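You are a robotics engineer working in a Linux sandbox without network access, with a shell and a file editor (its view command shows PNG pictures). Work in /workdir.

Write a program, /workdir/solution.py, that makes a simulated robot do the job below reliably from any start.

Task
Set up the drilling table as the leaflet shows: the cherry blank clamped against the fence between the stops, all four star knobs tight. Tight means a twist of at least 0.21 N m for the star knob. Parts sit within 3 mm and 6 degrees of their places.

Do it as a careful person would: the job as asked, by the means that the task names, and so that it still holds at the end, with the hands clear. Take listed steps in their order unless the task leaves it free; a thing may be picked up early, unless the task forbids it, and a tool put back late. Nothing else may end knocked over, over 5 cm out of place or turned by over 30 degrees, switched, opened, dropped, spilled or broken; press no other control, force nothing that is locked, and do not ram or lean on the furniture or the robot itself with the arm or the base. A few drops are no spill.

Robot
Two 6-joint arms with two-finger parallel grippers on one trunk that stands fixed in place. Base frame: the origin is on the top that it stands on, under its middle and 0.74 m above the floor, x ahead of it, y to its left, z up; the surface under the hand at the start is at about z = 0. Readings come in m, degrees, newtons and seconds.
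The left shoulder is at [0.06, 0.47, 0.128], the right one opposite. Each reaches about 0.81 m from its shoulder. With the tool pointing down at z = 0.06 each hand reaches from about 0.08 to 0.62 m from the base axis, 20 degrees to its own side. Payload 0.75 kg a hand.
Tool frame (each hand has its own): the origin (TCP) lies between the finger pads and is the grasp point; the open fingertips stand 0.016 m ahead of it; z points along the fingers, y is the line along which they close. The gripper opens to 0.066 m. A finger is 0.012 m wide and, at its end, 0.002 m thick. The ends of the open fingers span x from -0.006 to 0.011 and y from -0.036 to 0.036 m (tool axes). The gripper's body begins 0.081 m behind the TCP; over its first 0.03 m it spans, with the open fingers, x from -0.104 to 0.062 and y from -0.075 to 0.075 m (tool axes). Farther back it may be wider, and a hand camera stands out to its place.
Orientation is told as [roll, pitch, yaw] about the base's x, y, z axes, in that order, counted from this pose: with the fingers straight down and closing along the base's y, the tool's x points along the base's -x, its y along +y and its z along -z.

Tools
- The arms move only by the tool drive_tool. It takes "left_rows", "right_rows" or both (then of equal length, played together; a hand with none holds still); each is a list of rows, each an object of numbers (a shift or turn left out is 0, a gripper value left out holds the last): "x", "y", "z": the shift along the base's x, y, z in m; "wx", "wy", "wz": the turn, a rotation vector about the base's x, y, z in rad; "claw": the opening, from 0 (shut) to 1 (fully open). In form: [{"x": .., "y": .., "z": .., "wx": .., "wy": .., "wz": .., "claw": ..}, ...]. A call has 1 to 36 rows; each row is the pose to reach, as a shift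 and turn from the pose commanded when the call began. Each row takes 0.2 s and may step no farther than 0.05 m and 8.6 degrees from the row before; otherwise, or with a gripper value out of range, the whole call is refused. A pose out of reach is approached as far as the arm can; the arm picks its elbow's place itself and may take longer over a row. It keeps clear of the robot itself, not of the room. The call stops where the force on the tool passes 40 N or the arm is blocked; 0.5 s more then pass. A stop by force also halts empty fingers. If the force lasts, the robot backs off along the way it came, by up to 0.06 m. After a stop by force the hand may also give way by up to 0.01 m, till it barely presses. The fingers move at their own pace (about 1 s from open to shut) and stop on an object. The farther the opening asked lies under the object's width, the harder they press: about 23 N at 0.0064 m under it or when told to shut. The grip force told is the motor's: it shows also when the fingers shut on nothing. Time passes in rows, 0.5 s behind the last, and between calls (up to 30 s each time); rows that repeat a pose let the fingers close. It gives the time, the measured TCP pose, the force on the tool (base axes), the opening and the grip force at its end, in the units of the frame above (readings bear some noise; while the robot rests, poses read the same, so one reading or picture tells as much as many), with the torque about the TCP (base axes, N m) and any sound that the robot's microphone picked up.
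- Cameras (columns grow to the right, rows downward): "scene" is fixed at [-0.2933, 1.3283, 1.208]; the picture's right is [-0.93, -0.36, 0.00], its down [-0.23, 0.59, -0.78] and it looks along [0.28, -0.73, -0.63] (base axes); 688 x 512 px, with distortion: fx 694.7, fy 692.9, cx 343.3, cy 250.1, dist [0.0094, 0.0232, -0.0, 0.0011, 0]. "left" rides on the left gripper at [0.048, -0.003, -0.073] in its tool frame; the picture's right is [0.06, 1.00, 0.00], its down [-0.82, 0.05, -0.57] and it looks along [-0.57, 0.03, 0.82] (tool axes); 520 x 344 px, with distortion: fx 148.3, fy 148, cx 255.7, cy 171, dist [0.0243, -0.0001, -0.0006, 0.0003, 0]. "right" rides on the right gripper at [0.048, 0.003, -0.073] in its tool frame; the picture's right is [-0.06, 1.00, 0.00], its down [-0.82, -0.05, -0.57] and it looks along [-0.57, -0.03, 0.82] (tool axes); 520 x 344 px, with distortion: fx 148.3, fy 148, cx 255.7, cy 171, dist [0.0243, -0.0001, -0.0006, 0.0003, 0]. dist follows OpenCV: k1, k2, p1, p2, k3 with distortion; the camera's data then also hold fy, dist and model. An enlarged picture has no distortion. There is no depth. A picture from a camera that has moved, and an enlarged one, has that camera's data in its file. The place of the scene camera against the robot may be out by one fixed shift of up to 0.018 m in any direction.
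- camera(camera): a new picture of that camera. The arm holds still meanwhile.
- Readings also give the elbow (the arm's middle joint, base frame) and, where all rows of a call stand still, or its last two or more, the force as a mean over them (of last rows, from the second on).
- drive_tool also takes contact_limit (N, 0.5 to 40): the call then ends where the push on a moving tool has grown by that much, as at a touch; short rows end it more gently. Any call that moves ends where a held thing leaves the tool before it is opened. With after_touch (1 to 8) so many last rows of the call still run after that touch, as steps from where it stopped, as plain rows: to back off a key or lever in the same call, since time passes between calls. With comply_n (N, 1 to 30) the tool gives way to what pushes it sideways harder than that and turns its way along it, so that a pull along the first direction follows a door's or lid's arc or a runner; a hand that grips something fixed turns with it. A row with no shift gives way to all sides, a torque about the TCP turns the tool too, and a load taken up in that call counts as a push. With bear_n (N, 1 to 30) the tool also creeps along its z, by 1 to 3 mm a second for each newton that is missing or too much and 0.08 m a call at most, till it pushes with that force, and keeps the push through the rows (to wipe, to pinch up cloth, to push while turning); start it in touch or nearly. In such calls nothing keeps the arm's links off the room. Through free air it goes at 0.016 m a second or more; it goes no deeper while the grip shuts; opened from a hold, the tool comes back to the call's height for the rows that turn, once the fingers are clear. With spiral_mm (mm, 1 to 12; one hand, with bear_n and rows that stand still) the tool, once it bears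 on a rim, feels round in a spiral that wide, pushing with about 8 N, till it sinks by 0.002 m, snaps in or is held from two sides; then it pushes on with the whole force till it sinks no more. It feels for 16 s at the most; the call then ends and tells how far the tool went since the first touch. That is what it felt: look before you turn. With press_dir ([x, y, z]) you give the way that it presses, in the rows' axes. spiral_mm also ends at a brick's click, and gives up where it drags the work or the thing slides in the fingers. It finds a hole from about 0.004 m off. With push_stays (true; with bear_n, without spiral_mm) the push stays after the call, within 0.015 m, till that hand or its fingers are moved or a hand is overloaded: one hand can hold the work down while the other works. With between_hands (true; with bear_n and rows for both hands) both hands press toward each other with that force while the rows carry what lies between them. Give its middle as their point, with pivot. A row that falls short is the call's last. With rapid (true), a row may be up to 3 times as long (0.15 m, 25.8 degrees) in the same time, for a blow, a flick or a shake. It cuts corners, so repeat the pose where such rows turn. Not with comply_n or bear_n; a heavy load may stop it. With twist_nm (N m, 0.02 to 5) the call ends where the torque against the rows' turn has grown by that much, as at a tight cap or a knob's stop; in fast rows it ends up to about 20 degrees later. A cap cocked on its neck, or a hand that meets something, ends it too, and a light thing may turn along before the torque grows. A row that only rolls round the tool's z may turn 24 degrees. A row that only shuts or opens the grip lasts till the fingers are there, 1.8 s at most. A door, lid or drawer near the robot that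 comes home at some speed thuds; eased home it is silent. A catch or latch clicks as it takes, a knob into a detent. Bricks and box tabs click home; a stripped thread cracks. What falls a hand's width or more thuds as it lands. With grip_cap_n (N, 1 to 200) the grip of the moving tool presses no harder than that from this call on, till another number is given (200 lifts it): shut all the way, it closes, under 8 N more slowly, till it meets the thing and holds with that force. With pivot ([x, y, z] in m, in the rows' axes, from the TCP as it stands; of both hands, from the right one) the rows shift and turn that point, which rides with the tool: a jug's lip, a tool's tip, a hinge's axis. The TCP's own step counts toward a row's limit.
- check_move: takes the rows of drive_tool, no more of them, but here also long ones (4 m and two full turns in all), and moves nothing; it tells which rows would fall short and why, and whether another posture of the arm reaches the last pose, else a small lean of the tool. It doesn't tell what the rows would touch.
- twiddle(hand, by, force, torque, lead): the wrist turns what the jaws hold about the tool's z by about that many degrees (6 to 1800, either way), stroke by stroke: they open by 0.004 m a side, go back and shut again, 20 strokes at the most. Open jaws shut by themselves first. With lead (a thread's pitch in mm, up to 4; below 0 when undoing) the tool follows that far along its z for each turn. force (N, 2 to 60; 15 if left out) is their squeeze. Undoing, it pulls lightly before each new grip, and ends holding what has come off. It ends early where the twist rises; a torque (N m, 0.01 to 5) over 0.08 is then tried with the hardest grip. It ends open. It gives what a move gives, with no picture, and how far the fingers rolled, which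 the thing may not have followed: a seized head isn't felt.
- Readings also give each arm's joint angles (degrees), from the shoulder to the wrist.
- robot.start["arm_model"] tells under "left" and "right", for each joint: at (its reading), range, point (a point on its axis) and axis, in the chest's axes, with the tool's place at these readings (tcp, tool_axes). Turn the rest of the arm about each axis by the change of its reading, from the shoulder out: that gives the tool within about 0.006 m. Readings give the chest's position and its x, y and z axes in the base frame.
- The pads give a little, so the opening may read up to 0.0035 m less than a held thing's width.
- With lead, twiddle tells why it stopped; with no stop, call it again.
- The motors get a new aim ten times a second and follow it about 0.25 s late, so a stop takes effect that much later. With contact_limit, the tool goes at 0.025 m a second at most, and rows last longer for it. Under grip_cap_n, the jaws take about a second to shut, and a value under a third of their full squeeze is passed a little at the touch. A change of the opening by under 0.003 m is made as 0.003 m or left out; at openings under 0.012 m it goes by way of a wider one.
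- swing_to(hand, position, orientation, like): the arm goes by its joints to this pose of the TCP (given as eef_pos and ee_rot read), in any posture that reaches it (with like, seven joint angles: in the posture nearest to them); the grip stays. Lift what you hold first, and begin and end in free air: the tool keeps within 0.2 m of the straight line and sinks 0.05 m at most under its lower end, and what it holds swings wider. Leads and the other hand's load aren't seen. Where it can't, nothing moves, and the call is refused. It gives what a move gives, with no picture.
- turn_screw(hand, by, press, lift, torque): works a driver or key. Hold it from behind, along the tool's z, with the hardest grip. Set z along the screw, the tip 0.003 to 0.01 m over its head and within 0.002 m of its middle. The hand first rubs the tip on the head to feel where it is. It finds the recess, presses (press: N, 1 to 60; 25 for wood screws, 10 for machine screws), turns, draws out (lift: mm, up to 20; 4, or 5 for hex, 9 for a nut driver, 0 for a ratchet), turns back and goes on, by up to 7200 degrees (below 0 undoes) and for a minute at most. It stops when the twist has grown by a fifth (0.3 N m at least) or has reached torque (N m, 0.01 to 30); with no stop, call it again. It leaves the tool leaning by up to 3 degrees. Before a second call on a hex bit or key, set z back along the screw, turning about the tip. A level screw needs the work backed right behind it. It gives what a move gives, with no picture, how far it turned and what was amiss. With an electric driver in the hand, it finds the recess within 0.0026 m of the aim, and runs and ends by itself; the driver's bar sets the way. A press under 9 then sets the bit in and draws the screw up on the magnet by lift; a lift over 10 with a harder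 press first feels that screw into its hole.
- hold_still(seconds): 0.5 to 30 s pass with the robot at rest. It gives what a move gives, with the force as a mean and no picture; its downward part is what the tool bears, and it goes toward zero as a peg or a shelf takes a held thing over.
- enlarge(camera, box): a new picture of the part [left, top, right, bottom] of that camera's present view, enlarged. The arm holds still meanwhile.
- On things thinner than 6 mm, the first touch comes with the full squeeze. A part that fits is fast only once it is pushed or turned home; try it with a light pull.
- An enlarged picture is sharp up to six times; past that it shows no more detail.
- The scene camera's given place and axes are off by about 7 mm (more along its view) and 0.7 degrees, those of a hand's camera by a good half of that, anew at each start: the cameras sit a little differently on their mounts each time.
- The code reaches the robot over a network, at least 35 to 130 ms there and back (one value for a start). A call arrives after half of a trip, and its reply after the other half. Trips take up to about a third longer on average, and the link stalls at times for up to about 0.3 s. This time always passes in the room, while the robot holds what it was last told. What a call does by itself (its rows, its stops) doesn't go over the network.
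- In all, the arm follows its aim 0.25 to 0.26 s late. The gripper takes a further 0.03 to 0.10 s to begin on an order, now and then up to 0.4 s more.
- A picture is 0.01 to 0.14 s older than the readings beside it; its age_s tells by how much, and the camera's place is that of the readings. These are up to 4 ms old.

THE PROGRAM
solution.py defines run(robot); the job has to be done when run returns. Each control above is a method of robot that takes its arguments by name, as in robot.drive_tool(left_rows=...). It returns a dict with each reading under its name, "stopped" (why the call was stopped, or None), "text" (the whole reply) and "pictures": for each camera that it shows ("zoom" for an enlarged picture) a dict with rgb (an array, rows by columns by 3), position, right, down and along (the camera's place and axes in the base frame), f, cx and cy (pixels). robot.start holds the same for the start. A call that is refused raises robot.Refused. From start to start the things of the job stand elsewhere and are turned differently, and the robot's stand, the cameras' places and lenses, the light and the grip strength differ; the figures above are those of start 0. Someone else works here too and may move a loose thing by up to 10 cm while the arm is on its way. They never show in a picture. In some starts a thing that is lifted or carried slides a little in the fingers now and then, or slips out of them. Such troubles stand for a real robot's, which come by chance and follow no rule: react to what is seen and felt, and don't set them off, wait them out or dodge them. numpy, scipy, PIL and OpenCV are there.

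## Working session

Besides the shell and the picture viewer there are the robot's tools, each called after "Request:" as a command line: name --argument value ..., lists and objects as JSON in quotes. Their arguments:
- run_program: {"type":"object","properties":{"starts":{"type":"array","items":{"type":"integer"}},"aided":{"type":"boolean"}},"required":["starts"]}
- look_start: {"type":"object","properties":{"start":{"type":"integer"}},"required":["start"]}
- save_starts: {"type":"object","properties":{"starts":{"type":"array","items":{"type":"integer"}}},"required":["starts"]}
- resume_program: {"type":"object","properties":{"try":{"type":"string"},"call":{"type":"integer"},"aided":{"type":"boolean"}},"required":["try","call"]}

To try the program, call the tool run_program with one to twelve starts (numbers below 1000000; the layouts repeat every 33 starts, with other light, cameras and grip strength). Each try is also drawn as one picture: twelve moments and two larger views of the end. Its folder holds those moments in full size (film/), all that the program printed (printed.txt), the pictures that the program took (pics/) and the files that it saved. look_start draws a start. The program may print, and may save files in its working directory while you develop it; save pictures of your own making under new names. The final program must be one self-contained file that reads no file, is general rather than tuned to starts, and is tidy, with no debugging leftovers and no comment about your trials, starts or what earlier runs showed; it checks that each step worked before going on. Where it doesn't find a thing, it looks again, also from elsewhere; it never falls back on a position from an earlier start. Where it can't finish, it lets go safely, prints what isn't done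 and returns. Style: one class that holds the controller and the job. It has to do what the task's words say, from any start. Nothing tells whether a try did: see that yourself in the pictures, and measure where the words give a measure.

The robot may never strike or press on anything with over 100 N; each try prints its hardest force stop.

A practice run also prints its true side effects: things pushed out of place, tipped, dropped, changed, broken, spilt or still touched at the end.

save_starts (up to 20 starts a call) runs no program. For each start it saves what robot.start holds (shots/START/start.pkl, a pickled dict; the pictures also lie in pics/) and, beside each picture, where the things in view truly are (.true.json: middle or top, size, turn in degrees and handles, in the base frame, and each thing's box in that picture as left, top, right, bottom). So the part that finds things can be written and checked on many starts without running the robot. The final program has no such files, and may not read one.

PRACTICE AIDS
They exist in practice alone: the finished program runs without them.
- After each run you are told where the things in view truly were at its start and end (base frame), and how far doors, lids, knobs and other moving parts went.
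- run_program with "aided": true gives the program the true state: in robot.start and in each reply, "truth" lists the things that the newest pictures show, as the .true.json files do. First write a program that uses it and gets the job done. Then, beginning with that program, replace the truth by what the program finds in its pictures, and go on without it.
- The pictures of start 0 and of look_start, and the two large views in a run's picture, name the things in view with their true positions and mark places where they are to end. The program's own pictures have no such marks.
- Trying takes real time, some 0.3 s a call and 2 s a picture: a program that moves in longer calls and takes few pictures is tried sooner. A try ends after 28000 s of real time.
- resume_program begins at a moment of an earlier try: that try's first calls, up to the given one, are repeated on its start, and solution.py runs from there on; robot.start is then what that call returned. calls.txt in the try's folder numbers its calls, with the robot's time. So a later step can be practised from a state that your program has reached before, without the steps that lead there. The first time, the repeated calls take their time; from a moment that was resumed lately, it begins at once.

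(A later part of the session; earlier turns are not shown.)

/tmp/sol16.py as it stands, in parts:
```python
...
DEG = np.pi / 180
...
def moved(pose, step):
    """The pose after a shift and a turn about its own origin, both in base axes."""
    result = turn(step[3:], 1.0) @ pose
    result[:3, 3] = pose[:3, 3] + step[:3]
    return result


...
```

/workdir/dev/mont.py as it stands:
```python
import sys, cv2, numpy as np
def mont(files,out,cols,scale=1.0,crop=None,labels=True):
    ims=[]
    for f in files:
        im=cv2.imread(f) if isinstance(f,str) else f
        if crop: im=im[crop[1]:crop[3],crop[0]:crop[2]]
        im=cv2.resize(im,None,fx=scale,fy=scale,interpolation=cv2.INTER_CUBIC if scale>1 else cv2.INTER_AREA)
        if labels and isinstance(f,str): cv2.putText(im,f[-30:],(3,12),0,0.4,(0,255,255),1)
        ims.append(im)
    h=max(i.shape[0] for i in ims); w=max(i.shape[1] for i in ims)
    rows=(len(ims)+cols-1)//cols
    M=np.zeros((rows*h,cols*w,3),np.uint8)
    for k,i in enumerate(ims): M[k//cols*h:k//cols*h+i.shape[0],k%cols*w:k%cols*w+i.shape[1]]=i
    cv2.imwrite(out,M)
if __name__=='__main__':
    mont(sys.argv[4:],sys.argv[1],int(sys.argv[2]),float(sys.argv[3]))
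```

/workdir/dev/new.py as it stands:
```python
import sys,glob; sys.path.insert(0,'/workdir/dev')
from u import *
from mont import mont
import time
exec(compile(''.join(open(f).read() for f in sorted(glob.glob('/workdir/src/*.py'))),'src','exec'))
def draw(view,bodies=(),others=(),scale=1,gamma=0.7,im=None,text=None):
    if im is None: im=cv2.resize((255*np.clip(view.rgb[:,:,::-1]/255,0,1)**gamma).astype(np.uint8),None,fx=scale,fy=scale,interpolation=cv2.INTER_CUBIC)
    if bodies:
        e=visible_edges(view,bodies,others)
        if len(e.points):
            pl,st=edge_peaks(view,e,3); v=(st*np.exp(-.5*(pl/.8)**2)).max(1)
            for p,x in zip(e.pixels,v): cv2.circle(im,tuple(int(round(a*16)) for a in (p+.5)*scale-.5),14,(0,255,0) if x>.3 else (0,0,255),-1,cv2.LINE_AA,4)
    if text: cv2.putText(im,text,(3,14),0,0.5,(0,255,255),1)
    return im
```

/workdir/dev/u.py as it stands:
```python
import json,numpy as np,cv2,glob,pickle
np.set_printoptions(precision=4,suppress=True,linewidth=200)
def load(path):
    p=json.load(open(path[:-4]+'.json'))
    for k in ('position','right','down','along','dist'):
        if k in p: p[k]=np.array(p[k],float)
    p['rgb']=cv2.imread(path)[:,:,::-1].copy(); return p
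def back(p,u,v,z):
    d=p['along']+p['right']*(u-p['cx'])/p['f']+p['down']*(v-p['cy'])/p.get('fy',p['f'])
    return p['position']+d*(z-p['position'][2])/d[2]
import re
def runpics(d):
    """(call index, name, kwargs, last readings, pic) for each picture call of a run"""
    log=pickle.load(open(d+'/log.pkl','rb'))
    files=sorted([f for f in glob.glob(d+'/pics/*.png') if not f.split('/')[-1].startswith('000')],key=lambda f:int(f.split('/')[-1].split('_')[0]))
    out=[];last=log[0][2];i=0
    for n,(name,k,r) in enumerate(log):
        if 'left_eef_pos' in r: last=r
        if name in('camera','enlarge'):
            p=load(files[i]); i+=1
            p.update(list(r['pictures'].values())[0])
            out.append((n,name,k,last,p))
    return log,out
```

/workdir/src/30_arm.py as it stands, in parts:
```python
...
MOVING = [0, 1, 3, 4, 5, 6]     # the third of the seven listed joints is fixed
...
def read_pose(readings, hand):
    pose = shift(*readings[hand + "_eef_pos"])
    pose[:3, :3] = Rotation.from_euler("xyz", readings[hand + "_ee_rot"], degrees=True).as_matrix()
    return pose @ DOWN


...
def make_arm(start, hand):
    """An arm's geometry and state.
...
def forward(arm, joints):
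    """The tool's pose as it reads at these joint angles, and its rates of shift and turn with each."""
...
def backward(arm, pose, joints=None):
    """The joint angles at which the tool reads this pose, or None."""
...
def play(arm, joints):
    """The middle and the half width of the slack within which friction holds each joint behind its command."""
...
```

```bash
cd /workdir && cut -c1-170 runs/020_start1/trace.txt | head -170
```

```text
find_fingers 1-2 True
find_table 3-6 True
calibrate 7-21 True
find_fingers 22-23 True
find_table 24-27 True
calibrate 28-42 True
survey 43-79 ['fence', 'blank', 'block', 'block', 'arm', 'arm', 'insert', 'riser', 'riser', 'knob', 'knob', 'knob', 'knob']
 plan 80-79 backer insert cost 0.9 left at [466.0, 479.0, 19.0] slant 0 via None
  travel 80-80 True l z53.9 err -0.8 0.7 2.1 0.2 -0.1 0.2 F [9, 2, 0]
  examine 81-82 True backer insert 0.77 77.2 419.3 -1.2 0.2 -0.7 7.5
  follow 83-83 True l z40.6 err 0.4 -0.2 -0.8 -0.1 -0.0 0.0 F [6, 0, 0]
  follow 84-84 True l z19.8 err 1.1 -0.1 2.0 -0.2 -0.1 0.1 F [6, -1, 1]
  claw 85-86 0.0 -> 55.0 25.2 N
  follow 87-87 True l z54.8 err 0.1 0.3 -2.7 -0.2 0.2 0.1 F [8, 0, 0]
   m 89 backer insert 0.64 344 1.2 0.2 2.7 -0.3 0.0 0.0
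  check_grip 88-89 True 76.0 419.6 28.4 0.4 -0.5 7.6
 pick 80-89 True
   travel 90-90 True l z62.7 err 1.1 -1.3 2.5 0.1 0.0 -0.0 F [6, -6, 1]
    m 92 drilling table 0.84 548 -0.4 0.2 -0.6 0.1 -0.0 -0.0
    m 92 backer insert 0.71 344 0.0 -0.1 -0.1 -0.1 -0.0 -0.1
   check_grip 91-92 True 20.7 -1.5 40.9 0.3 0.0 0.1
   follow 93-93 True l z57.6 err -0.2 1.8 -1.9 0.1 0.0 0.2 F [8, -8, 1]
   follow 94-94 True l z57.6 err -0.8 -0.3 -0.3 -0.0 0.1 -0.2 F [6, -8, 0]
   follow 95-95 True l z57.6 err 0.1 -0.2 0.3 0.1 -0.2 0.2 F [9, -10, 1]
    m 97 drilling table 0.81 534 0.0 -0.1 -0.1 0.0 -0.0 -0.1
    m 97 backer insert 0.70 344 0.0 0.0 -0.1 0.1 0.1 0.0
   check_grip 96-97 True 20.1 -0.1 34.3 -0.0 -0.0 0.1
   follow 98-98 True l z57.5 err 0.1 0.1 0.5 0.0 -0.1 0.1 F [-3, 3, -3]
  approach 90-98 ..
    follow 99-99 True l z53.5 err -0.0 0.0 1.2 -0.0 0.1 0.1 F [-1, 0, -1]
    follow 100-100 True l z50.2 err 0.5 -0.4 0.5 0.1 -0.0 -0.0 F [7, -6, 0]
    follow 101-101 True l z46.2 err 0.1 0.0 -1.0 0.1 -0.0 0.1 F [3, -2, -2]
   lower 99-101 True level 13.0 miss 0.1 0.1 9.7 0.1 -0.0 0.1
    m 103 drilling table 0.81 456 -0.0 -0.1 0.3 -0.0 -0.1 -0.0
    m 103 backer insert 0.77 259 0.2 0.1 -0.3 0.1 0.4 0.1
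   check_grip 102-103 True 19.8 0.2 22.4 0.0 0.5 0.0
    follow 104-104 True l z41.0 err 0.2 0.6 -0.3 -0.1 0.1 -0.1 F [7, -8, 1]
    follow 105-105 True l z36.2 err -0.1 0.8 1.8 0.0 -0.0 -0.0 F [-2, 2, -2]
    follow 106-106 True l z33.5 err 0.0 -0.1 1.8 -0.1 0.1 0.1 F [-8, 9, -3]
   lower 104-106 True level 0.0 miss -0.0 -0.2 0.2 -0.1 0.1 0.1
    m 108 drilling table 0.82 552 -0.2 0.1 0.1 -0.0 -0.1 -0.0
    m 108 backer insert 0.70 247 0.6 -0.1 -1.1 -0.4 -1.3 -0.1
   check_grip 107-108 True 19.4 -0.3 13.4 0.3 -1.2 0.1
  sink 99-108 True
   claw 109-110 65.0 -> 64.9 0.2 N
   follow 111-111 True l z69.2 err -0.1 -0.2 -0.1 -0.1 0.0 0.0 F [3, -4, 0]
  let_go 109-111 None
  examine 112-113 True backer insert 0.69 20.1 -0.6 12.7 0.3 -2.4 0.1
 place 90-113 True
install 80-113 INSTALLED backer insert 20.1 -0.6 12.7 0.3 -2.4 0.1
 plan 114-113 maple fence cost 4.3 left at [210.0, 12.0, 39.0] slant 12 via None
  travel 114-114 True l z83.3 err -1.0 0.8 -0.1 0.0 -0.3 -0.2 F [-1, 3, -3]
  examine 115-116 True maple fence 0.91 -175.3 -46.2 0.4 -1.5 0.2 176.5
  follow 117-117 True l z69.6 err 0.1 1.1 0.7 0.1 0.0 -0.1 F [3, -4, 0]
  follow 118-118 True l z38.8 err -0.1 -0.5 -0.0 -0.0 0.1 -0.1 F [-2, 5, -3]
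  claw 119-120 0.0 -> 39.8 24.6 N
  follow 121-121 True l z73.8 err -0.4 2.9 -7.1 1.0 0.2 0.0 F [-1, 2, -8]
   m 123 maple fence 0.82 259 1.1 0.2 0.5 0.4 -0.1 -0.1
  check_grip 122-123 True -176.3 -41.7 27.6 -0.6 -1.1 176.5
 pick 114-123 True
    EVENT 124 left stopped in row 5 (left hand): the held thing left the tool; the commanded pose is now the measured one None [] held maple fence 210.8 13.3 141.5 124
   travel 124-124 False l z136.4 err -245.5 -43.8 5.2 0.0 -0.8 -3.3 F [2, -3, 2]
  approach 124-124 None
 place 124-124 False
 claw 125-126 66.0 -> 66.0 0.0 N
 survey 127-163 ['fence', 'blank', 'block', 'block', 'arm', 'arm', 'riser', 'riser', 'knob', 'knob', 'knob', 'knob']
 plan 164-163 maple fence cost 4.3 left at [214.0, 17.0, 39.0] slant 12 via None
   park 164-164 None
  travel 164-165 True l z83.3 err -2.4 1.1 1.8 -0.2 -0.2 -0.1 F [-3, 8, -3]
  examine 166-167 True maple fence 0.94 -172.8 -41.0 0.4 -1.6 0.3 178.4
  follow 168-168 True l z69.6 err -0.5 0.8 -0.5 -0.0 0.0 -0.3 F [0, -2, 0]
  follow 169-169 True l z38.8 err 0.2 0.8 -0.3 -0.1 0.0 0.1 F [-1, 6, -2]
  claw 170-171 0.0 -> 39.8 24.4 N
  follow 172-172 True l z73.8 err -0.2 2.7 -8.5 1.0 0.2 -0.0 F [0, 2, -7]
   m 174 maple fence 0.82 256 0.4 0.3 0.2 0.4 -0.1 0.2
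  check_grip 173-174 True -173.6 -37.3 26.7 -0.7 -1.0 178.2
 pick 164-174 True
   travel 175-175 True l z135.9 err 1.0 -1.5 -1.6 -0.0 0.1 0.0 F [10, -10, 1]
    m 177 drilling table 0.92 293 -0.9 0.0 -0.1 -0.1 -0.1 0.1
    m 177 maple fence 0.72 257 -0.2 -0.1 0.1 0.2 0.1 -0.0
   check_grip 176-177 True 70.7 -0.8 95.3 -0.6 0.2 -179.9
   follow 178-178 True l z131.0 err 0.4 -0.1 -5.1 0.4 0.5 -0.1 F [-6, 6, -8]
   follow 179-179 True l z131.0 err -0.4 -0.1 -7.6 0.6 0.6 -0.1 F [17, -16, 0]
   follow 180-180 True l z131.0 err 0.0 0.2 -2.4 0.3 0.4 0.2 F [8, -8, -2]
   follow 181-181 True l z131.0 err 0.3 -0.3 -1.6 0.1 0.1 -0.1 F [-4, 4, -8]
    m 183 drilling table 0.92 293 0.3 0.0 -0.2 -0.0 0.0 0.0
    m 183 maple fence 0.72 258 -0.1 -0.0 -0.0 0.1 0.0 -0.0
   check_grip 182-183 True 70.1 -0.6 90.5 0.4 -0.1 179.9
   follow 184-184 True l z130.9 err 0.6 -0.6 -2.2 0.1 0.2 0.1 F [14, -14, 0]
   follow 185-185 True l z130.9 err -0.2 0.3 -1.1 0.2 0.3 0.1 F [-5, 3, -10]
  approach 175-185 ..
    follow 186-186 True l z125.3 err -0.1 0.1 -2.8 0.1 0.2 -0.1 F [16, -17, -1]
    follow 187-187 True l z118.9 err -0.4 0.4 4.6 -0.3 -0.2 -0.1 F [-8, 8, -9]
   lower 186-187 True level 53.2 miss -0.3 0.2 54.8 -0.3 -0.2 -0.1
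    m 189 drilling table 0.88 305 -0.2 -0.3 -0.0 -0.0 -0.0 0.0
    m 189 maple fence 0.73 258 -0.1 -0.0 0.0 0.1 0.0 -0.0
   check_grip 188-189 True 69.9 0.2 84.7 -0.2 0.4 180.0
    follow 190-190 True l z119.0 err 0.2 0.8 0.9 0.0 -0.2 -0.0 F [-2, 0, -6]
    follow 191-191 True l z115.4 err -0.5 0.6 2.0 0.0 -0.1 -0.0 F [-8, 8, -9]
    follow 192-192 True l z112.9 err -0.9 1.3 -0.1 0.1 0.1 0.0 F [-8, 7, -10]
    follow 193-193 True l z108.3 err -0.8 1.0 2.7 0.0 -0.1 -0.1 F [-8, 7, -8]
    follow 194-194 True l z106.5 err -0.2 0.0 2.8 -0.2 -0.1 -0.0 F [7, -8, -2]
    follow 195-195 True l z104.8 err -0.6 1.1 2.4 0.0 0.0 -0.0 F [-8, 6, -8]
    follow 196-196 True l z102.7 err -0.4 0.5 2.7 0.0 -0.3 -0.1 F [-8, 8, -8]
    follow 197-197 True l z100.9 err -0.5 0.9 1.0 -0.1 -0.1 0.0 F [4, -3, -4]
    follow 198-198 True l z97.4 err -0.2 0.7 2.3 -0.1 -0.2 0.0 F [-5, 4, -8]
    follow 199-199 True l z95.2 err 0.1 -0.1 3.2 -0.3 -0.2 0.1 F [1, -1, -4]
    follow 200-200 True l z93.9 err -1.1 1.0 1.0 0.1 -0.1 0.0 F [-7, 6, -9]
    follow 201-201 True l z90.4 err -0.3 0.5 1.3 -0.1 -0.3 0.1 F [9, -9, -2]
    follow 202-202 True l z87.2 err 0.1 -0.3 4.8 -0.4 -0.4 -0.2 F [4, -4, -4]
   lower 190-202 False level 0.0 miss 0.4 -0.6 23.2 -0.4 -0.4 -0.2
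    follow 203-203 True l z89.9 err 0.7 -0.3 8.4 -0.6 -0.2 -0.0 F [-14, 14, -9]
   feel 203-203 None
    follow 204-204 True l z93.8 err -1.0 1.2 -0.5 0.0 -0.1 0.0 F [-6, 5, -10]
    follow 205-205 True l z88.8 err 0.1 -0.1 4.1 -0.3 -0.4 0.0 F [1, 0, -6]
   lower 204-205 False level 0.0 miss 0.3 -0.3 24.2 -0.3 -0.4 0.0
    m 207 drilling table 0.93 254 0.3 0.3 0.0 0.0 -0.0 -0.1
    m 207 maple fence 0.76 258 0.1 0.0 0.0 -0.1 -0.0 -0.0
   check_grip 206-207 True 70.1 -0.5 54.2 -0.8 0.5 179.9
   follow 208-208 True l z98.6 err -0.6 0.7 -1.9 -0.1 0.0 -0.1 F [4, -4, -6]
   follow 209-209 True l z98.6 err -0.9 0.3 5.9 -0.4 -0.3 -0.2 F [-9, 10, -8]
   follow 210-210 True l z98.6 err 0.0 -0.6 6.0 -0.4 -0.6 0.0 F [8, -8, 0]
   follow 211-211 True l z98.6 err 0.0 0.3 4.9 -0.4 -0.3 -0.2 F [-12, 11, -8]
   follow 212-212 True l z98.6 err 0.1 -0.6 4.5 -0.4 -0.5 -0.1 F [-7, 5, -6]
    follow 213-213 True l z98.6 err -0.0 0.4 -0.8 0.1 0.1 0.0 F [10, -10, 0]
    follow 214-214 True l z93.3 err -1.3 1.4 -4.3 0.2 0.3 0.1 F [-7, 4, -8]
    follow 215-215 True l z84.5 err -0.3 1.3 0.2 0.1 0.3 -0.1 F [-10, 9, -8]
    follow 216-216 True l z80.2 err -0.5 0.9 -5.3 0.3 0.4 0.0 F [-1, 0, -6]
    follow 217-217 True l z70.4 err -1.6 1.1 -2.2 0.2 0.3 -0.1 F [3, -2, -4]
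   lower 213-217 True level 0.0 miss -1.8 1.2 -0.6 0.2 0.3 -0.1
    m 219 drilling table 0.87 354 -0.1 -0.3 0.9 0.1 -0.1 0.1
    m 219 maple fence 0.79 257 -0.2 -0.0 0.1 -0.1 -0.2 0.0
   check_grip 218-219 True 69.0 0.7 30.2 0.2 -0.0 179.9
  sink 186-219 True
   claw 220-221 49.0 -> 48.8 0.2 N
   follow 222-222 True l z113.4 err 0.7 -1.0 3.0 -0.3 -0.3 -0.0 F [12, -12, 3]
  let_go 220-222 None
  examine 223-224 True maple fence 0.82 69.0 0.7 30.3 0.1 -0.2 180.0
 place 175-224 True
install 114-224 INSTALLED maple fence 69.0 0.7 30.3 0.1 -0.2 180.0
 plan 225-224 star knob cost 5.1 right at [262.0, -410.0, 23.0] slant 18 via None
   park 225-225 None
  travel 225-226 True r z59.4 err 1.1 -1.2 -0.4 0.2 -0.1 0.2 F [0, 2, 3]
  examine 227-228 True star knob 0.64 -125.2 -470.3 0.1 -0.0 0.9 26.8
  follow 229-229 True r z45.4 err -0.6 -0.0 -0.4 0.2 0.4 -0.1 F [0, 2, 0]
  follow 230-230 True r z22.6 err 0.4 -0.3 -1.4 0.0 0.1 -0.2 F [2, 1, 0]
  claw 231-232 0.0 -> 32.0 25.0 N
  follow 233-233 True r z57.6 err -0.6 -1.6 -1.3 0.0 -0.0 -0.1 F [1, 1, 0]
   m 235 star knob 0.51 199 0.4 0.4 -1.0 0.2 -0.3 0.1
  check_grip 234-235 True -126.4 -471.3 34.7 -0.5 0.4 -33.3
 pick 225-235 True
   travel 236-236 True r z118.9 err 0.0 2.5 11.2 0.9 -0.6 0.2 F [-10, -12, -3]
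    m 238 drilling table 0.82 368 -0.6 0.1 -0.2 -0.1 0.1 -0.1
    m 238 star knob 0.61 199 0.0 0.0 0.1 0.9 0.1 0.1
   check_grip 237-238 True 70.1 -67.6 108.0 0.1 -1.3 14.7
   follow 239-239 True r z114.0 err 0.4 1.4 -3.8 -0.3 0.1 0.2 F [-5, -5, -3]
   follow 240-240 True r z114.0 err 0.6 -1.1 -2.6 -0.3 0.3 -0.1 F [-10, -12, -6]
   follow 241-241 True r z114.0 err 1.0 -0.7 -4.1 -0.1 -0.0 -0.1 F [-3, -6, -2]
   follow 242-242 True r z114.0 err -0.2 0.6 -0.8 -0.2 -0.1 -0.1 F [11, 12, 2]
    m 244 drilling table 0.84 305 -0.0 0.1 0.4 0.1 -0.0 0.1
    m 244 star knob 0.54 199 -0.1 0.0 0.2 -0.0 -0.1 0.1
   check_grip 243-244 True 69.8 -69.5 91.7 -0.1 -0.1 14.9
   follow 245-245 True r z114.1 err -0.6 0.3 -1.0 0.0 -0.0 -0.1 F [0, 0, -1]
  approach 236-245 ..
    follow 246-246 True r z108.6 err -0.5 -0.4 -3.6 -0.5 0.2 0.3 F [1, 2, -2]
    follow 247-247 True r z100.8 err -0.4 -0.3 4.4 0.2 -0.2 0.0 F [12, 13, 6]
   lower 246-247 True level 0.0 miss -0.4 -0.2 1.4 0.2 -0.2 0.0
    m 249 drilling table 0.88 285 -0.1 -0.1 -0.1 -0.0 -0.0 -0.0
    m 249 star knob 0.58 198 0.1 -0.1 -0.1 -1.6 -0.1 -0.7
   check_grip 248-249 True 69.4 -70.2 83.4 1.2 0.5 16.2
```

```bash
cd /workdir && cut -c1-190 runs/020_start1/trace.txt | tail -n +171 | grep -v "claw 5\|claw.*50.0 ->" | head -130
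```

```text
  sink 246-249 True
   claw 250-251 48.0 -> 48.1 0.1 N
   follow 252-252 True r z142.6 err -1.6 -1.1 4.4 0.1 -0.1 0.1 F [-15, -18, -7]
  let_go 250-252 None
  examine 253-254 True star knob 0.68 69.1 -70.8 83.7 -0.1 1.0 75.6
 place 236-254 True
install 225-254 INSTALLED star knob 69.1 -70.8 83.7 -0.1 1.0 75.6
 choose_stroke 255-254 right cost 9.2 swing 60 slant 36
 travel 255-255 True r z136.5 err 0.9 0.4 -2.2 -0.0 0.1 -0.1 F [3, 3, -1]
 examine 256-257 True star knob 0.66 69.2 -71.2 83.3 -0.2 0.3 135.3
 follow 258-258 True r z121.5 err 0.9 0.1 -0.9 -0.0 0.1 -0.1 F [6, 4, 1]
 follow 259-259 True r z96.5 err 0.6 0.6 -1.1 -0.1 0.0 0.2 F [7, 6, 1]
 follow 260-260 True r z96.5 err -1.1 -1.2 -1.5 -0.3 -0.2 0.0 F [10, 9, 0]
 follow 261-261 True r z96.5 err 0.2 -0.9 -0.6 -0.2 -0.2 0.0 F [-5, -4, -2]
 claw 262-263 0.0 -> 31.7 24.8 N
  follow 264-264 True r z95.5 err -0.5 0.5 0.2 0.3 0.1 -0.3 F [-5, -7, 0]
 twist 264-264 True 116 by 7.5 tq 0.15 now -10.7 M [0.0, -0.08, -0.12] op 31.7
 follow 267-267 True r z96.5 err 0.4 0.5 2.2 -0.0 -0.2 0.2 F [-3, -2, 0]
 claw 268-269 0.0 -> 31.7 25.5 N
  follow 270-270 True r z98.6 err 0.7 -1.1 0.5 0.4 -0.2 -0.1 F [-5, -11, 0]
 twist 270-270 True 120 by 7.5 tq 0.15 now -10.7 M [0.07, -0.23, 0.03] op 31.7
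 follow 273-273 True r z96.5 err -0.0 -0.4 -0.7 0.0 0.1 0.0 F [2, 2, -1]
 claw 274-275 0.0 -> 31.7 24.9 N
  follow 276-276 True r z95.8 err 0.3 -0.1 0.2 0.3 -0.1 -0.1 F [7, 14, 3]
 twist 276-276 True 120 by 7.5 tq 0.15 now -10.9 M [-0.38, 0.12, -0.16] op 31.7
 follow 279-279 True r z96.5 err -0.4 0.1 0.2 0.0 0.1 0.0 F [4, 3, 1]
 claw 280-281 0.0 -> 31.7 25.2 N
  follow 282-282 True r z96.3 err 1.2 -1.1 0.3 0.4 0.1 -0.2 F [-1, -6, 0]
 twist 282-282 True 120 by 7.5 tq 0.15 now -11.0 M [0.15, 0.0, 0.14] op 31.7
 follow 285-285 True r z96.5 err -0.4 -0.0 3.5 0.1 -0.1 -0.0 F [-6, -4, -1]
 claw 286-287 0.0 -> 32.0 25.2 N
  follow 288-288 True r z99.4 err 0.3 -0.2 0.1 0.4 -0.1 0.1 F [-1, -4, 0]
 twist 288-288 True 120 by 7.5 tq 0.15 now -10.7 M [-0.05, -0.19, 0.12] op 32.0
 follow 291-291 True r z96.5 err 0.2 -0.5 -1.3 -0.2 -0.0 -0.1 F [-6, -4, -2]
 claw 292-293 0.0 -> 31.7 25.0 N
  follow 294-294 True r z95.3 err 0.5 -0.4 0.1 0.4 0.1 0.1 F [-4, -10, 0]
 twist 294-294 True 120 by 7.5 tq 0.15 now -10.8 M [0.19, -0.18, 0.19] op 31.7
 follow 297-297 True r z96.5 err 0.8 0.2 -1.8 -0.0 0.1 0.2 F [2, 3, -2]
 claw 298-299 0.0 -> 32.0 25.0 N
  follow 300-300 True r z94.8 err 1.0 -1.2 0.3 0.4 -0.1 -0.2 F [-9, -21, -3]
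 twist 300-300 True 120 by 7.5 tq 0.15 now -10.8 M [0.24, -0.25, 0.25] op 32.0
 follow 303-303 True r z96.5 err -0.6 -0.5 0.0 0.0 -0.0 -0.1 F [-10, -6, -4]
 claw 304-305 0.0 -> 32.0 25.3 N
  follow 306-306 True r z96.3 err 0.6 -0.4 -0.0 0.4 -0.2 -0.4 F [-7, -17, -2]
 twist 306-306 True 120 by 7.5 tq 0.15 now -11.4 M [0.29, -0.25, 0.22] op 32.0
 follow 309-309 True r z96.5 err 0.1 0.7 0.1 -0.1 -0.1 -0.2 F [4, 3, 0]
 claw 310-311 0.0 -> 32.0 24.8 N
  follow 312-312 True r z96.5 err 1.6 -1.9 0.1 0.3 -0.3 -0.4 F [4, 4, 0]
 twist 312-312 True 119 by 7.5 tq 0.15 now -11.3 M [0.0, -0.15, -0.05] op 32.0
 follow 315-315 True r z96.5 err -1.9 -0.4 -0.9 0.0 0.1 -0.1 F [-7, -6, -4]
 follow 316-316 True r z96.5 err -0.8 -0.6 0.4 -0.2 -0.0 0.2 F [-12, -9, -4]
 claw 317-318 0.0 -> 32.0 25.3 N
  follow 319-319 True r z97.0 err 0.5 -0.5 0.1 0.4 -0.1 -0.4 F [3, 5, 2]
 twist 319-319 True 120 by 7.5 tq 0.15 now -11.2 M [0.06, 0.18, -0.08] op 32.0
 follow 322-322 True r z96.5 err 1.1 -0.2 -0.5 0.1 -0.1 -0.1 F [-4, -4, 0]
 claw 323-324 0.0 -> 32.0 25.1 N
  follow 325-325 True r z96.2 err 1.4 -0.8 0.2 0.3 -0.1 0.1 F [0, -5, 0]
 twist 325-325 True 120 by 7.5 tq 0.15 now -10.6 M [0.1, -0.04, 0.13] op 32.0
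 follow 328-328 True r z96.5 err -0.8 0.6 -0.1 0.1 0.0 0.1 F [0, 0, -2]
 claw 329-330 0.0 -> 32.0 25.2 N
  follow 331-331 True r z96.2 err 2.0 -2.3 0.1 0.1 -0.2 -0.3 F [8, 11, 3]
 twist 331-331 True 120 by 7.5 tq 0.15 now -11.1 M [-0.33, 0.1, -0.26] op 32.0
 follow 334-334 True r z96.5 err -0.3 0.8 -2.3 -0.1 -0.1 0.1 F [2, 2, -2]
 claw 335-336 0.0 -> 32.0 25.1 N
  follow 337-337 True r z94.0 err 2.2 -2.1 0.8 0.1 -0.1 -0.4 F [2, 1, -1]
 twist 337-337 True 120 by 7.5 tq 0.15 now -11.1 M [-0.13, -0.05, -0.04] op 31.7
 follow 340-340 True r z96.5 err 0.9 0.4 -0.6 0.0 -0.0 -0.2 F [10, 7, 2]
 claw 341-342 0.0 -> 32.0 24.9 N
  follow 343-343 True r z96.0 err 1.1 -1.3 0.1 0.2 0.0 -0.1 F [6, 9, -1]
 twist 343-343 True 120 by 7.5 tq 0.15 now -10.8 M [0.14, 0.16, 0.14] op 32.0
 follow 346-346 True r z96.5 err 0.2 -0.2 -0.5 -0.1 0.2 0.1 F [-1, 0, -3]
 claw 347-348 0.0 -> 32.0 25.1 N
  follow 349-349 True r z95.7 err 0.5 -0.6 0.3 0.3 -0.1 -0.2 F [8, 13, 3]
 twist 349-349 True 120 by 7.5 tq 0.15 now -10.9 M [-0.08, 0.35, -0.21] op 32.0
 follow 352-352 True r z96.5 err -0.3 -1.4 0.1 0.2 -0.1 -0.1 F [2, 2, 0]
 follow 353-353 True r z96.5 err -0.9 -0.7 2.0 -0.1 -0.1 -0.1 F [-8, -5, -2]
 follow 354-354 True r z96.5 err -0.1 0.4 -3.5 -0.1 -0.1 0.3 F [14, 12, 1]
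 follow 355-355 True r z96.5 err -0.1 -0.0 -2.0 -0.1 0.2 -0.0 F [6, 4, -1]
 claw 356-357 0.0 -> 31.7 24.8 N
  follow 358-358 True r z95.0 err 1.1 -0.8 -0.1 0.2 -0.2 -0.5 F [6, 8, 2]
 twist 358-358 True 120 by 7.5 tq 0.15 now -11.3 M [-0.26, -0.09, -0.19] op 31.7
 follow 361-361 True r z96.5 err 0.3 0.2 1.3 0.1 0.1 -0.1 F [-9, -7, -3]
 claw 362-363 0.0 -> 32.0 24.6 N
  follow 364-364 True r z98.8 err 1.2 -1.1 0.1 0.2 0.0 -0.1 F [-2, -9, 0]
 twist 364-364 True 120 by 7.5 tq 0.15 now -11.0 M [0.34, -0.16, 0.25] op 32.0
 follow 367-367 True r z96.5 err 0.8 -1.1 2.7 -0.1 -0.1 0.0 F [-1, 0, -1]
 follow 368-368 True r z96.5 err 1.0 -0.0 -0.4 0.2 -0.1 0.1 F [-13, -9, -5]
 claw 369-370 0.0 -> 32.0 25.3 N
  follow 371-371 True r z96.8 err 1.3 -0.7 0.2 0.1 -0.1 -0.5 F [-3, -7, 0]
 twist 371-371 True 120 by 7.5 tq 0.15 now -10.9 M [-0.12, -0.24, -0.03] op 32.0
 follow 374-374 True r z96.5 err -1.0 -0.7 0.3 0.1 0.0 0.2 F [8, 6, 1]
 claw 375-376 0.0 -> 32.0 24.9 N
  follow 377-377 True r z96.3 err 8.7 -2.7 0.9 0.0 -0.7 -0.1 F [6, -3, 0]
 twist 377-377 True 120 by 7.5 tq 0.15 now -10.7 M [0.3, -0.24, 0.41] op 35.9
 follow 380-380 True r z96.5 err 0.0 0.5 0.5 0.1 -0.1 -0.1 F [-9, -9, -2]
 claw 381-382 0.0 -> 37.0 25.0 N
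  follow 383-383 True r z96.7 err 19.5 -15.8 7.0 -0.5 -1.6 -2.0 F [6, -8, 0]
 twist 383-383 True 120 by 7.5 tq 0.15 now -12.6 M [-0.14, -0.14, 0.05] op 14.7
 follow 386-386 True r z96.5 err -8.2 6.3 0.1 -0.1 0.6 0.7 F [-10, -3, -3]
 follow 387-387 True r z96.5 err -8.0 5.4 1.6 -0.1 0.4 1.1 F [-25, -14, -6]
 follow 388-388 True r z96.5 err -7.1 5.4 1.8 -0.1 0.6 0.7 F [-5, 1, 1]
 follow 389-389 True r z96.5 err -7.0 5.4 1.9 0.2 0.6 0.7 F [-3, 6, 2]
 follow 390-390 True r z96.5 err -5.8 4.8 2.0 0.1 0.4 0.4 F [-22, -9, -4]
 claw 391-392 0.0 -> 34.5 24.9 N
   EVENT 393 right stopped in row 13 (right hand): the held thing left the tool; the commanded pose is now the measured one None [] held None 472.2 -22.3 107.3 -2
  follow 393-393 False r z98.0 err 25.8 -17.4 9.3 -0.5 -1.8 31.5 F [1, 2, 0]
 twist 393-393 False 118 by 7.5 tq 0.15 now 21.3 M [-0.21, 0.12, -0.13] op 0.0
 follow 396-396 True r z96.5 err 1.4 0.6 10.5 1.1 0.3 0.1 F [4, 3, 1]
 follow 397-397 True r z96.5 err -0.1 0.6 -1.2 0.1 0.0 -0.1 F [6, 5, 0]
 claw 398-399 0.0 -> 29.0 24.5 N
   EVENT 400 right stopped in row 20 (right hand): the held thing left the tool; the commanded pose is now the measured one None [] held None 453.9 -8.2 105.3 -66
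  follow 400-400 False r z95.3 err 5.4 0.9 10.0 0.6 -1.0 32.7 F [-1, -1, -1]
 twist 400-400 False 60 by 1.5 tq 0.30 now 54.4 M [-0.06, -0.07, 0.0] op 0.0
 follow 403-403 True r z96.5 err -5.0 7.8 12.7 1.6 1.0 0.4 F [18, 17, 7]
 follow 404-404 True r z96.5 err -5.5 6.7 12.5 1.3 -0.1 -0.1 F [2, 10, 5]
 follow 405-405 True r z96.5 err -5.4 7.0 12.3 1.2 0.0 0.5 F [13, 18, 15]
 follow 406-406 True r z96.5 err -5.4 6.7 12.2 1.2 -0.1 0.1 F [13, 21, 16]
 follow 407-407 True r z96.5 err -5.3 6.8 12.0 1.2 0.0 0.3 F [10, 21, 18]
 claw 408-409 0.0 -> 0.0 18.1 N
  EVENT 411 right None None ['right hand out of reach, approached as far as the arm can'] held None 449.6 -11.7 109.2 -1
 follow 412-412 True r z144.2 err 15.9 -14.4 -1.2 1.1 -1.4 -0.0 F [-16, -11, -5]
 examine 413-414 True star knob 0.62 70.4 -71.3 75.7 -1.0 1.3 170.8
screw 255-414 False
 choose_stroke 415-414 right cost 9.0 swing 60 slant 30
 travel 415-415 True r z136.9 err 0.9 -1.0 -4.6 0.6 0.2 0.2 F [-2, -2, -2]
 examine 416-417 True star knob 0.59 69.5 -71.4 76.5 -0.0 0.8 170.4
 follow 418-418 True r z121.9 err 0.8 -0.6 -2.2 0.4 0.1 -0.2 F [6, 5, 0]
 follow 419-419 True r z121.9 err -0.5 -0.6 -2.1 0.3 0.2 -0.3 F [6, 6, 2]
 follow 420-420 True r z96.9 err 0.3 -0.6 1.5 0.1 0.0 0.1 F [3, 3, 0]
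 follow 421-421 True r z96.9 err 0.3 -0.9 -0.5 -0.0 -0.0 -0.1 F [3, 3, -1]
```

```bash
cd /workdir && ls -ld --time-style=full-iso runs/01[0-9]* runs/020* | awk '{print $7,$9}' | cut -c1-8,19-; ls -l --time-style=full-iso runs/020_start1 | head -20; head -20 runs/020_start1/calls.txt; for d in runs/012* runs/013* runs/016* runs/017*; do echo $d $(tail -1 $d/calls.txt | cut -c1-60) $(tail -1 $d/printed.txt) $(stat -c %y $d/solution.py | cut -c12-19); done; nproc
```

```text
07:22:06 runs/010_start0
07:22:16 runs/010_start7
07:36:49 runs/011_start0
07:36:53 runs/011_start17
07:36:55 runs/011_start5
07:41:45 runs/012_start1
07:41:58 runs/012_start12
07:42:04 runs/012_start13
07:42:02 runs/012_start17
07:41:47 runs/012_start22
07:41:39 runs/012_start3
07:41:38 runs/012_start31
07:41:44 runs/012_start5
07:42:18 runs/012_start7
08:00:24 runs/013_start17
08:00:19 runs/013_start22
08:00:17 runs/013_start3
08:00:23 runs/013_start31
08:00:21 runs/013_start5
08:00:25 runs/013_start7
08:10:35 runs/014_start0
08:28:23 runs/015_start1
08:38:21 runs/016_start1
09:01:11 runs/017_start1
09:09:56 runs/018_start0
09:10:02 runs/018_start1
09:09:52 runs/018_start5
09:13:44 runs/019_start1
09:40:46 runs/020_start1
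total 3680
-rw-r--r-- 1 agent agent   11112 1970-01-01 00:00:00.000000000 +0000 calls.txt
drwxr-xr-x 2 agent agent    4096 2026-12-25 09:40:46.229401750 +0000 film
-rw-r--r-- 1 agent agent 1355155 1970-01-01 00:00:00.000000000 +0000 film.png
-rw-r--r-- 1 agent agent 2264860 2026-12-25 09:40:26.561400920 +0000 log.pkl
drwxr-xr-x 2 agent agent   12288 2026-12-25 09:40:25.870787830 +0000 pics
-rw-r--r-- 1 agent agent     532 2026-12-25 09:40:26.561400920 +0000 printed.txt
-rw-r--r-- 1 agent agent   80898 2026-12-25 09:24:54.883389316 +0000 solution.py
-rw-r--r-- 1 agent agent   25062 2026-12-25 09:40:26.541400919 +0000 trace.txt
1 0.1 s camera
2 0.3 s enlarge
3 4.7 s drive_tool
4 7.7 s drive_tool
5 7.9 s camera
6 8.1 s camera
7 15.7 s drive_tool
8 15.8 s camera
9 21.6 s drive_tool
10 21.7 s camera
11 25.8 s drive_tool
12 25.9 s camera
13 33.9 s drive_tool
14 35.2 s drive_tool
15 35.3 s camera
16 40.0 s drive_tool
17 40.2 s camera
18 44.3 s drive_tool
19 44.4 s camera
20 52.4 s drive_tool
runs/012_start1 147 237.2 s drive_tool cpu 6 07:38:23
runs/012_start12 150 241.6 s drive_tool cpu 6 07:38:44
runs/012_start13 151 242.2 s drive_tool cpu 5 07:38:46
runs/012_start17 151 233.2 s drive_tool cpu 6 07:38:44
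runs/012_start22 138 222.4 s drive_tool cpu 6 07:38:41
runs/012_start3 138 226.7 s drive_tool cpu 6 07:38:22
runs/012_start31 136 219.3 s drive_tool cpu 6 07:38:24
runs/012_start5 153 235.8 s drive_tool cpu 8 07:38:22
runs/012_start7 147 242.3 s drive_tool cpu 6 07:39:01
runs/013_start17 77 148.4 s drive_tool cpu 18 calls 78 07:58:16
runs/013_start22 77 152.3 s drive_tool cpu 18 calls 78 07:58:06
runs/013_start3 77 153.8 s drive_tool cpu 19 calls 78 07:58:05
runs/013_start31 77 152.5 s drive_tool cpu 19 calls 78 07:58:06
runs/013_start5 77 150.0 s drive_tool cpu 19 calls 78 07:58:06
runs/013_start7 77 153.6 s drive_tool cpu 18 calls 78 07:58:16
runs/016_start1 270 575.0 s drive_tool cpu 47 calls 271 08:30:09
runs/017_start1 537 1334.0 s drive_tool cpu 59 calls 538 08:44:18
2
```

```bash
cd /workdir && cat > dev/k14.py <<'EOF'
from new import *
np.set_printoptions(linewidth=200,suppress=True,precision=2)
def series(run,h,lo,hi,off=np.zeros(6)):
    log=pickle.load(open(f'/workdir/runs/{run}/log.pkl','rb')); st=dict(log[0][2]); arm=make_arm(st,h)
    q=backward(arm,read_pose(st,h),arm.zero.copy()); cmd=forward(arm,q+play(arm,q)[0])[0]; out=[]
    for i,(name,k,r) in enumerate(log):
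        if name!='drive_tool' or 'refused' in r or h+'_rows' not in k: continue
        rows=[moved(cmd,np.array([row.get(a,0) for a in ('x','y','z','wx','wy','wz')])) for row in k[h+'_rows']]; cmd=rows[-1]
        qj=np.radians(np.array(r[h+'_joint angles'])[MOVING]); q1=backward(arm,read_pose(r,h),qj)
        if r['stopped']:
            m,hf=play(arm,q1); cmd=forward(arm,q1+np.clip(0,m-hf,m+hf))[0]
        elif lo<=i<=hi and len(rows)>2:
            out.append(Record(i=i,q0=q,q=q1,rows=rows,grip=r[h+'_finger_force']>5))
        q=q1
    return arm,out
if __name__=='__main__':
    arm,C=series(sys.argv[1],sys.argv[2],int(sys.argv[3]),int(sys.argv[4]))
    for c in C:
        qc=backward(arm,c.rows[-2],c.q); qr=backward(arm,c.rows[-1],c.q); m,hf=play(arm,c.q); way=np.round((qc-qr)/hf)
        print(c.i,int(c.grip),'moved',(c.q-c.q0)/DEG,'way',way.astype(int),'excess',((qc-c.q)-m-way*hf)/DEG,'el %.0f'%(c.q[2]/DEG))
EOF
cd dev && python3 k14.py 020_start1 left 140 224
```

```text
141 0 moved [33.01 -0.37  0.3  -0.4  -0.02 -0.15] way [ 1 -1  1 -1 -1  0] excess [-0.16  0.41  0.96  0.51 -0.38  0.02] el 46
143 0 moved [28.01  1.28 -0.89  0.11  0.31  0.22] way [ 1  1 -1  1  0  1] excess [-0.14 -0.62  1.58  0.48 -0.63 -0.15] el 45
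145 0 moved [-67.48 -62.77  68.89   0.13  -7.09   8.37] way [-1 -1  1  1 -1  1] excess [-0.97  0.34  1.27  0.58 -0.85 -0.9 ] el 114
165 0 moved [ 61.76  47.6  -21.95   3.71 -37.35 -31.79] way [ 1  1  1  1 -1 -1] excess [-0.34  1.28 -0.36  0.24  0.22 -0.36] el 92
168 0 moved [-0.39  1.45  1.01  0.63 -2.2  -0.86] way [-1  1  1  1 -1 -1] excess [-0.13  1.08 -0.39 -0.01  0.31  0.15] el 93
169 0 moved [-0.14  2.59  2.31  0.25 -5.   -0.21] way [-1  1  1  1 -1 -1] excess [-0.06  1.21 -0.64 -0.    0.54 -0.06] el 96
170 0 moved [ 0.04 -0.   -0.08 -0.14  0.04  0.15] way [0 0 0 0 0 0] excess [-0.16  1.09 -0.31  0.21  0.3  -0.23] el 95
172 1 moved [ 0.1  -2.13 -2.33 -0.65  5.51  0.57] way [ 1 -1 -1 -1  1  1] excess [-0.08  0.26 -0.67  0.22  0.45 -0.09] el 93
175 1 moved [-26.59  20.32 -48.33   4.29  30.12 -22.84] way [-1 -1  1  1 -1 -1] excess [ 0.03  0.23  0.05 -0.27  0.36  0.08] el 45
178 1 moved [ 0.   -0.1   1.7  -0.08 -1.28 -0.39] way [ 1 -1  1 -1 -1 -1] excess [ 0.09 -0.17  0.05 -0.32  0.11  0.25] el 46
179 1 moved [ 0.08  0.03  0.4  -0.08 -0.22  0.03] way [ 1 -1  1 -1 -1  1] excess [ 0.03 -0.46 -0.19 -0.26  0.21  0.25] el 47
180 1 moved [-0.06 -0.36 -0.29  0.02  0.27  0.33] way [ 0 -1  1  0 -1  1] excess [ 0.07 -0.37  0.11 -0.28 -0.1  -0.05] el 46
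181 1 moved [ 0.02 -0.15  0.13  0.   -0.29 -0.36] way [ 0 -1  1  0 -1 -1] excess [ 0.07 -0.38  0.11 -0.29  0.05  0.22] el 47
184 1 moved [ 0.02 -0.04  0.18 -0.11 -0.23  0.21] way [ 0 -1  1 -1 -1  1] excess [ 0.06 -0.61  0.29 -0.3   0.05  0.02] el 47
185 1 moved [-0.01 -0.22  0.17 -0.    0.19 -0.01] way [ 0 -1  1  0 -1 -1] excess [ 0.08 -0.54  0.24 -0.31 -0.18 -0.02] el 47
186 1 moved [-0.01 -0.13  1.65  0.07 -1.62 -0.4 ] way [ 0 -1  1  0 -1 -1] excess [ 0.09 -0.54 -0.16 -0.37  0.23  0.18] el 49
187 1 moved [-0.01 -0.7   1.13  0.04 -0.98 -0.14] way [ 0 -1  1 -1 -1 -1] excess [ 0.1   0.13 -0.03 -0.39 -0.01  0.16] el 50
190 1 moved [ 0.05  0.13  0.42 -0.29 -0.41  0.03] way [ 1  1  1 -1 -1  1] excess [ 0.09 -0.19 -0.09 -0.15  0.13  0.13] el 50
191 1 moved [ 0.04 -0.03  0.52  0.08 -0.42 -0.03] way [ 0  1  1  1 -1  0] excess [ 0.05 -0.16  0.06 -0.21 -0.12  0.07] el 51
192 1 moved [-0.05  0.03  0.8   0.08 -0.62 -0.07] way [ 0  1  1  1 -1 -1] excess [ 0.09 -0.18 -0.29 -0.28  0.03  0.08] el 51
193 1 moved [ 0.03 -0.09  0.52 -0.02 -0.62 -0.21] way [ 0  1  1  0 -1 -1] excess [ 0.07 -0.05 -0.   -0.24 -0.18  0.18] el 52
194 1 moved [-0.02  0.18  0.03  0.14 -0.36  0.03] way [ 0  1  1  1 -1  1] excess [ 0.08 -0.21  0.27 -0.37 -0.14  0.1 ] el 52
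195 1 moved [-0.03 -0.07  0.49 -0.06 -0.21 -0.08] way [ 0  1  1 -1 -1  0] excess [ 0.11 -0.12  0.07 -0.3  -0.25  0.13] el 53
196 1 moved [ 0.11 -0.03  0.41 -0.2  -0.6   0.02] way [ 1  1  1  0 -1  0] excess [ 0.   -0.06  0.   -0.09 -0.02  0.06] el 53
197 1 moved [-0.1   0.05  0.59  0.24 -0.56 -0.13] way [-1  1  1  1 -1 -1] excess [ 0.1  -0.08 -0.29 -0.31  0.21  0.15] el 54
198 1 moved [ 0.02  0.08  0.29 -0.06 -0.44 -0.01] way [ 0  1  0  0 -1  0] excess [ 0.08 -0.09 -0.03 -0.23  0.04  0.07] el 54
199 1 moved [-0.    0.1   0.1   0.14 -0.35  0.04] way [ 0  1  1  1 -1 -1] excess [ 0.09 -0.15  0.23 -0.36 -0.   -0.03] el 54
200 1 moved [ 0.07 -0.05  0.7  -0.2  -0.29 -0.08] way [ 0  1  1 -1 -1 -1] excess [ 0.02 -0.07 -0.28 -0.15  0.06  0.02] el 55
201 1 moved [-0.02  0.08  0.51  0.03 -0.87 -0.08] way [-1  1 -1  1 -1 -1] excess [ 0.04 -0.06 -0.29 -0.16  0.34  0.02] el 55
202 1 moved [-0.04  0.   -0.01  0.23 -0.23 -0.38] way [ 0  1 -1  1 -1 -1] excess [ 0.08  0.03  0.2  -0.37  0.02  0.32] el 55
203 1 moved [-0.13 -0.05 -1.11  0.24  1.15  0.15] way [ 1  1 -1  1  1  1] excess [ 0.21  0.01  0.9  -0.63 -0.66  0.24] el 54
204 1 moved [ 0.15 -0.06  1.   -0.4  -0.47  0.2 ] way [ 1  1  1 -1  1  1] excess [ 0.07 -0.03 -0.68 -0.25  0.48  0.13] el 55
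205 1 moved [ 0.02  0.07 -0.02  0.03 -0.47 -0.07] way [ 0  1 -1  1 -1 -1] excess [ 0.04  0.03  0.09 -0.25  0.09  0.08] el 55
208 1 moved [-0.04 -0.39  0.01  0.09  0.33 -0.12] way [ 0 -1 -1  0  1  1] excess [ 0.11 -0.18 -0.68 -0.43  0.62  0.35] el 55
209 1 moved [-0.03 -0.01 -1.49  0.07  1.62  0.23] way [ 0  1 -1  0  1  1] excess [ 0.06  0.28 -0.06 -0.41 -0.05  0.26] el 54
210 1 moved [ 0.09  0.14 -0.27 -0.26 -0.11  0.27] way [ 0  1 -1 -1  0  1] excess [-0.03  0.43  0.09 -0.19  0.06  0.05] el 53
211 1 moved [-0.16  0.06  0.1   0.27  0.08 -0.34] way [-1  1 -1  1  1 -1] excess [ 0.09  0.59 -0.05 -0.41  0.02  0.36] el 53
212 1 moved [ 0.11  0.06 -0.03 -0.17 -0.19  0.15] way [ 1  1 -1 -1  0  1] excess [-0.    0.73 -0.08 -0.29  0.23  0.29] el 53
213 1 moved [-0.07  0.75 -0.42  0.02  0.42  0.15] way [-1  1 -1  0  1  1] excess [ 0.05  0.35 -0.03 -0.3   0.02  0.19] el 53
214 1 moved [-0.01 -0.07  1.79  0.11 -1.51 -0.15] way [ 0  0  1  1 -1 -1] excess [ 0.06  0.52 -0.99 -0.38  0.6   0.22] el 55
215 1 moved [-0.11  0.32  0.26  0.16 -0.61 -0.42] way [ 0  1  1  0 -1 -1] excess [ 0.17  0.47 -0.07 -0.49 -0.24  0.43] el 55
216 1 moved [ 0.07  0.52  0.91 -0.06 -1.23  0.  ] way [ 1  1  1 -1 -1  1] excess [ 0.1   0.1  -0.41 -0.4   0.29  0.33] el 56
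217 1 moved [ 0.05 -0.08  1.46  0.1  -1.49 -0.34] way [ 1  0  1  0 -1 -1] excess [ 0.04  0.52 -0.61 -0.44  0.19  0.44] el 57
220 1 moved [ 0. -0.  0.  0. -0. -0.] way [0 0 0 0 0 0] excess [ 0.04  0.46 -0.1  -0.33  0.12  0.27] el 57
222 0 moved [ 0.11 -1.18 -7.11 -0.31  7.79  1.21] way [ 1 -1 -1 -1  1  1] excess [-0.    0.43  0.49 -0.28 -0.01  0.21] el 51
```

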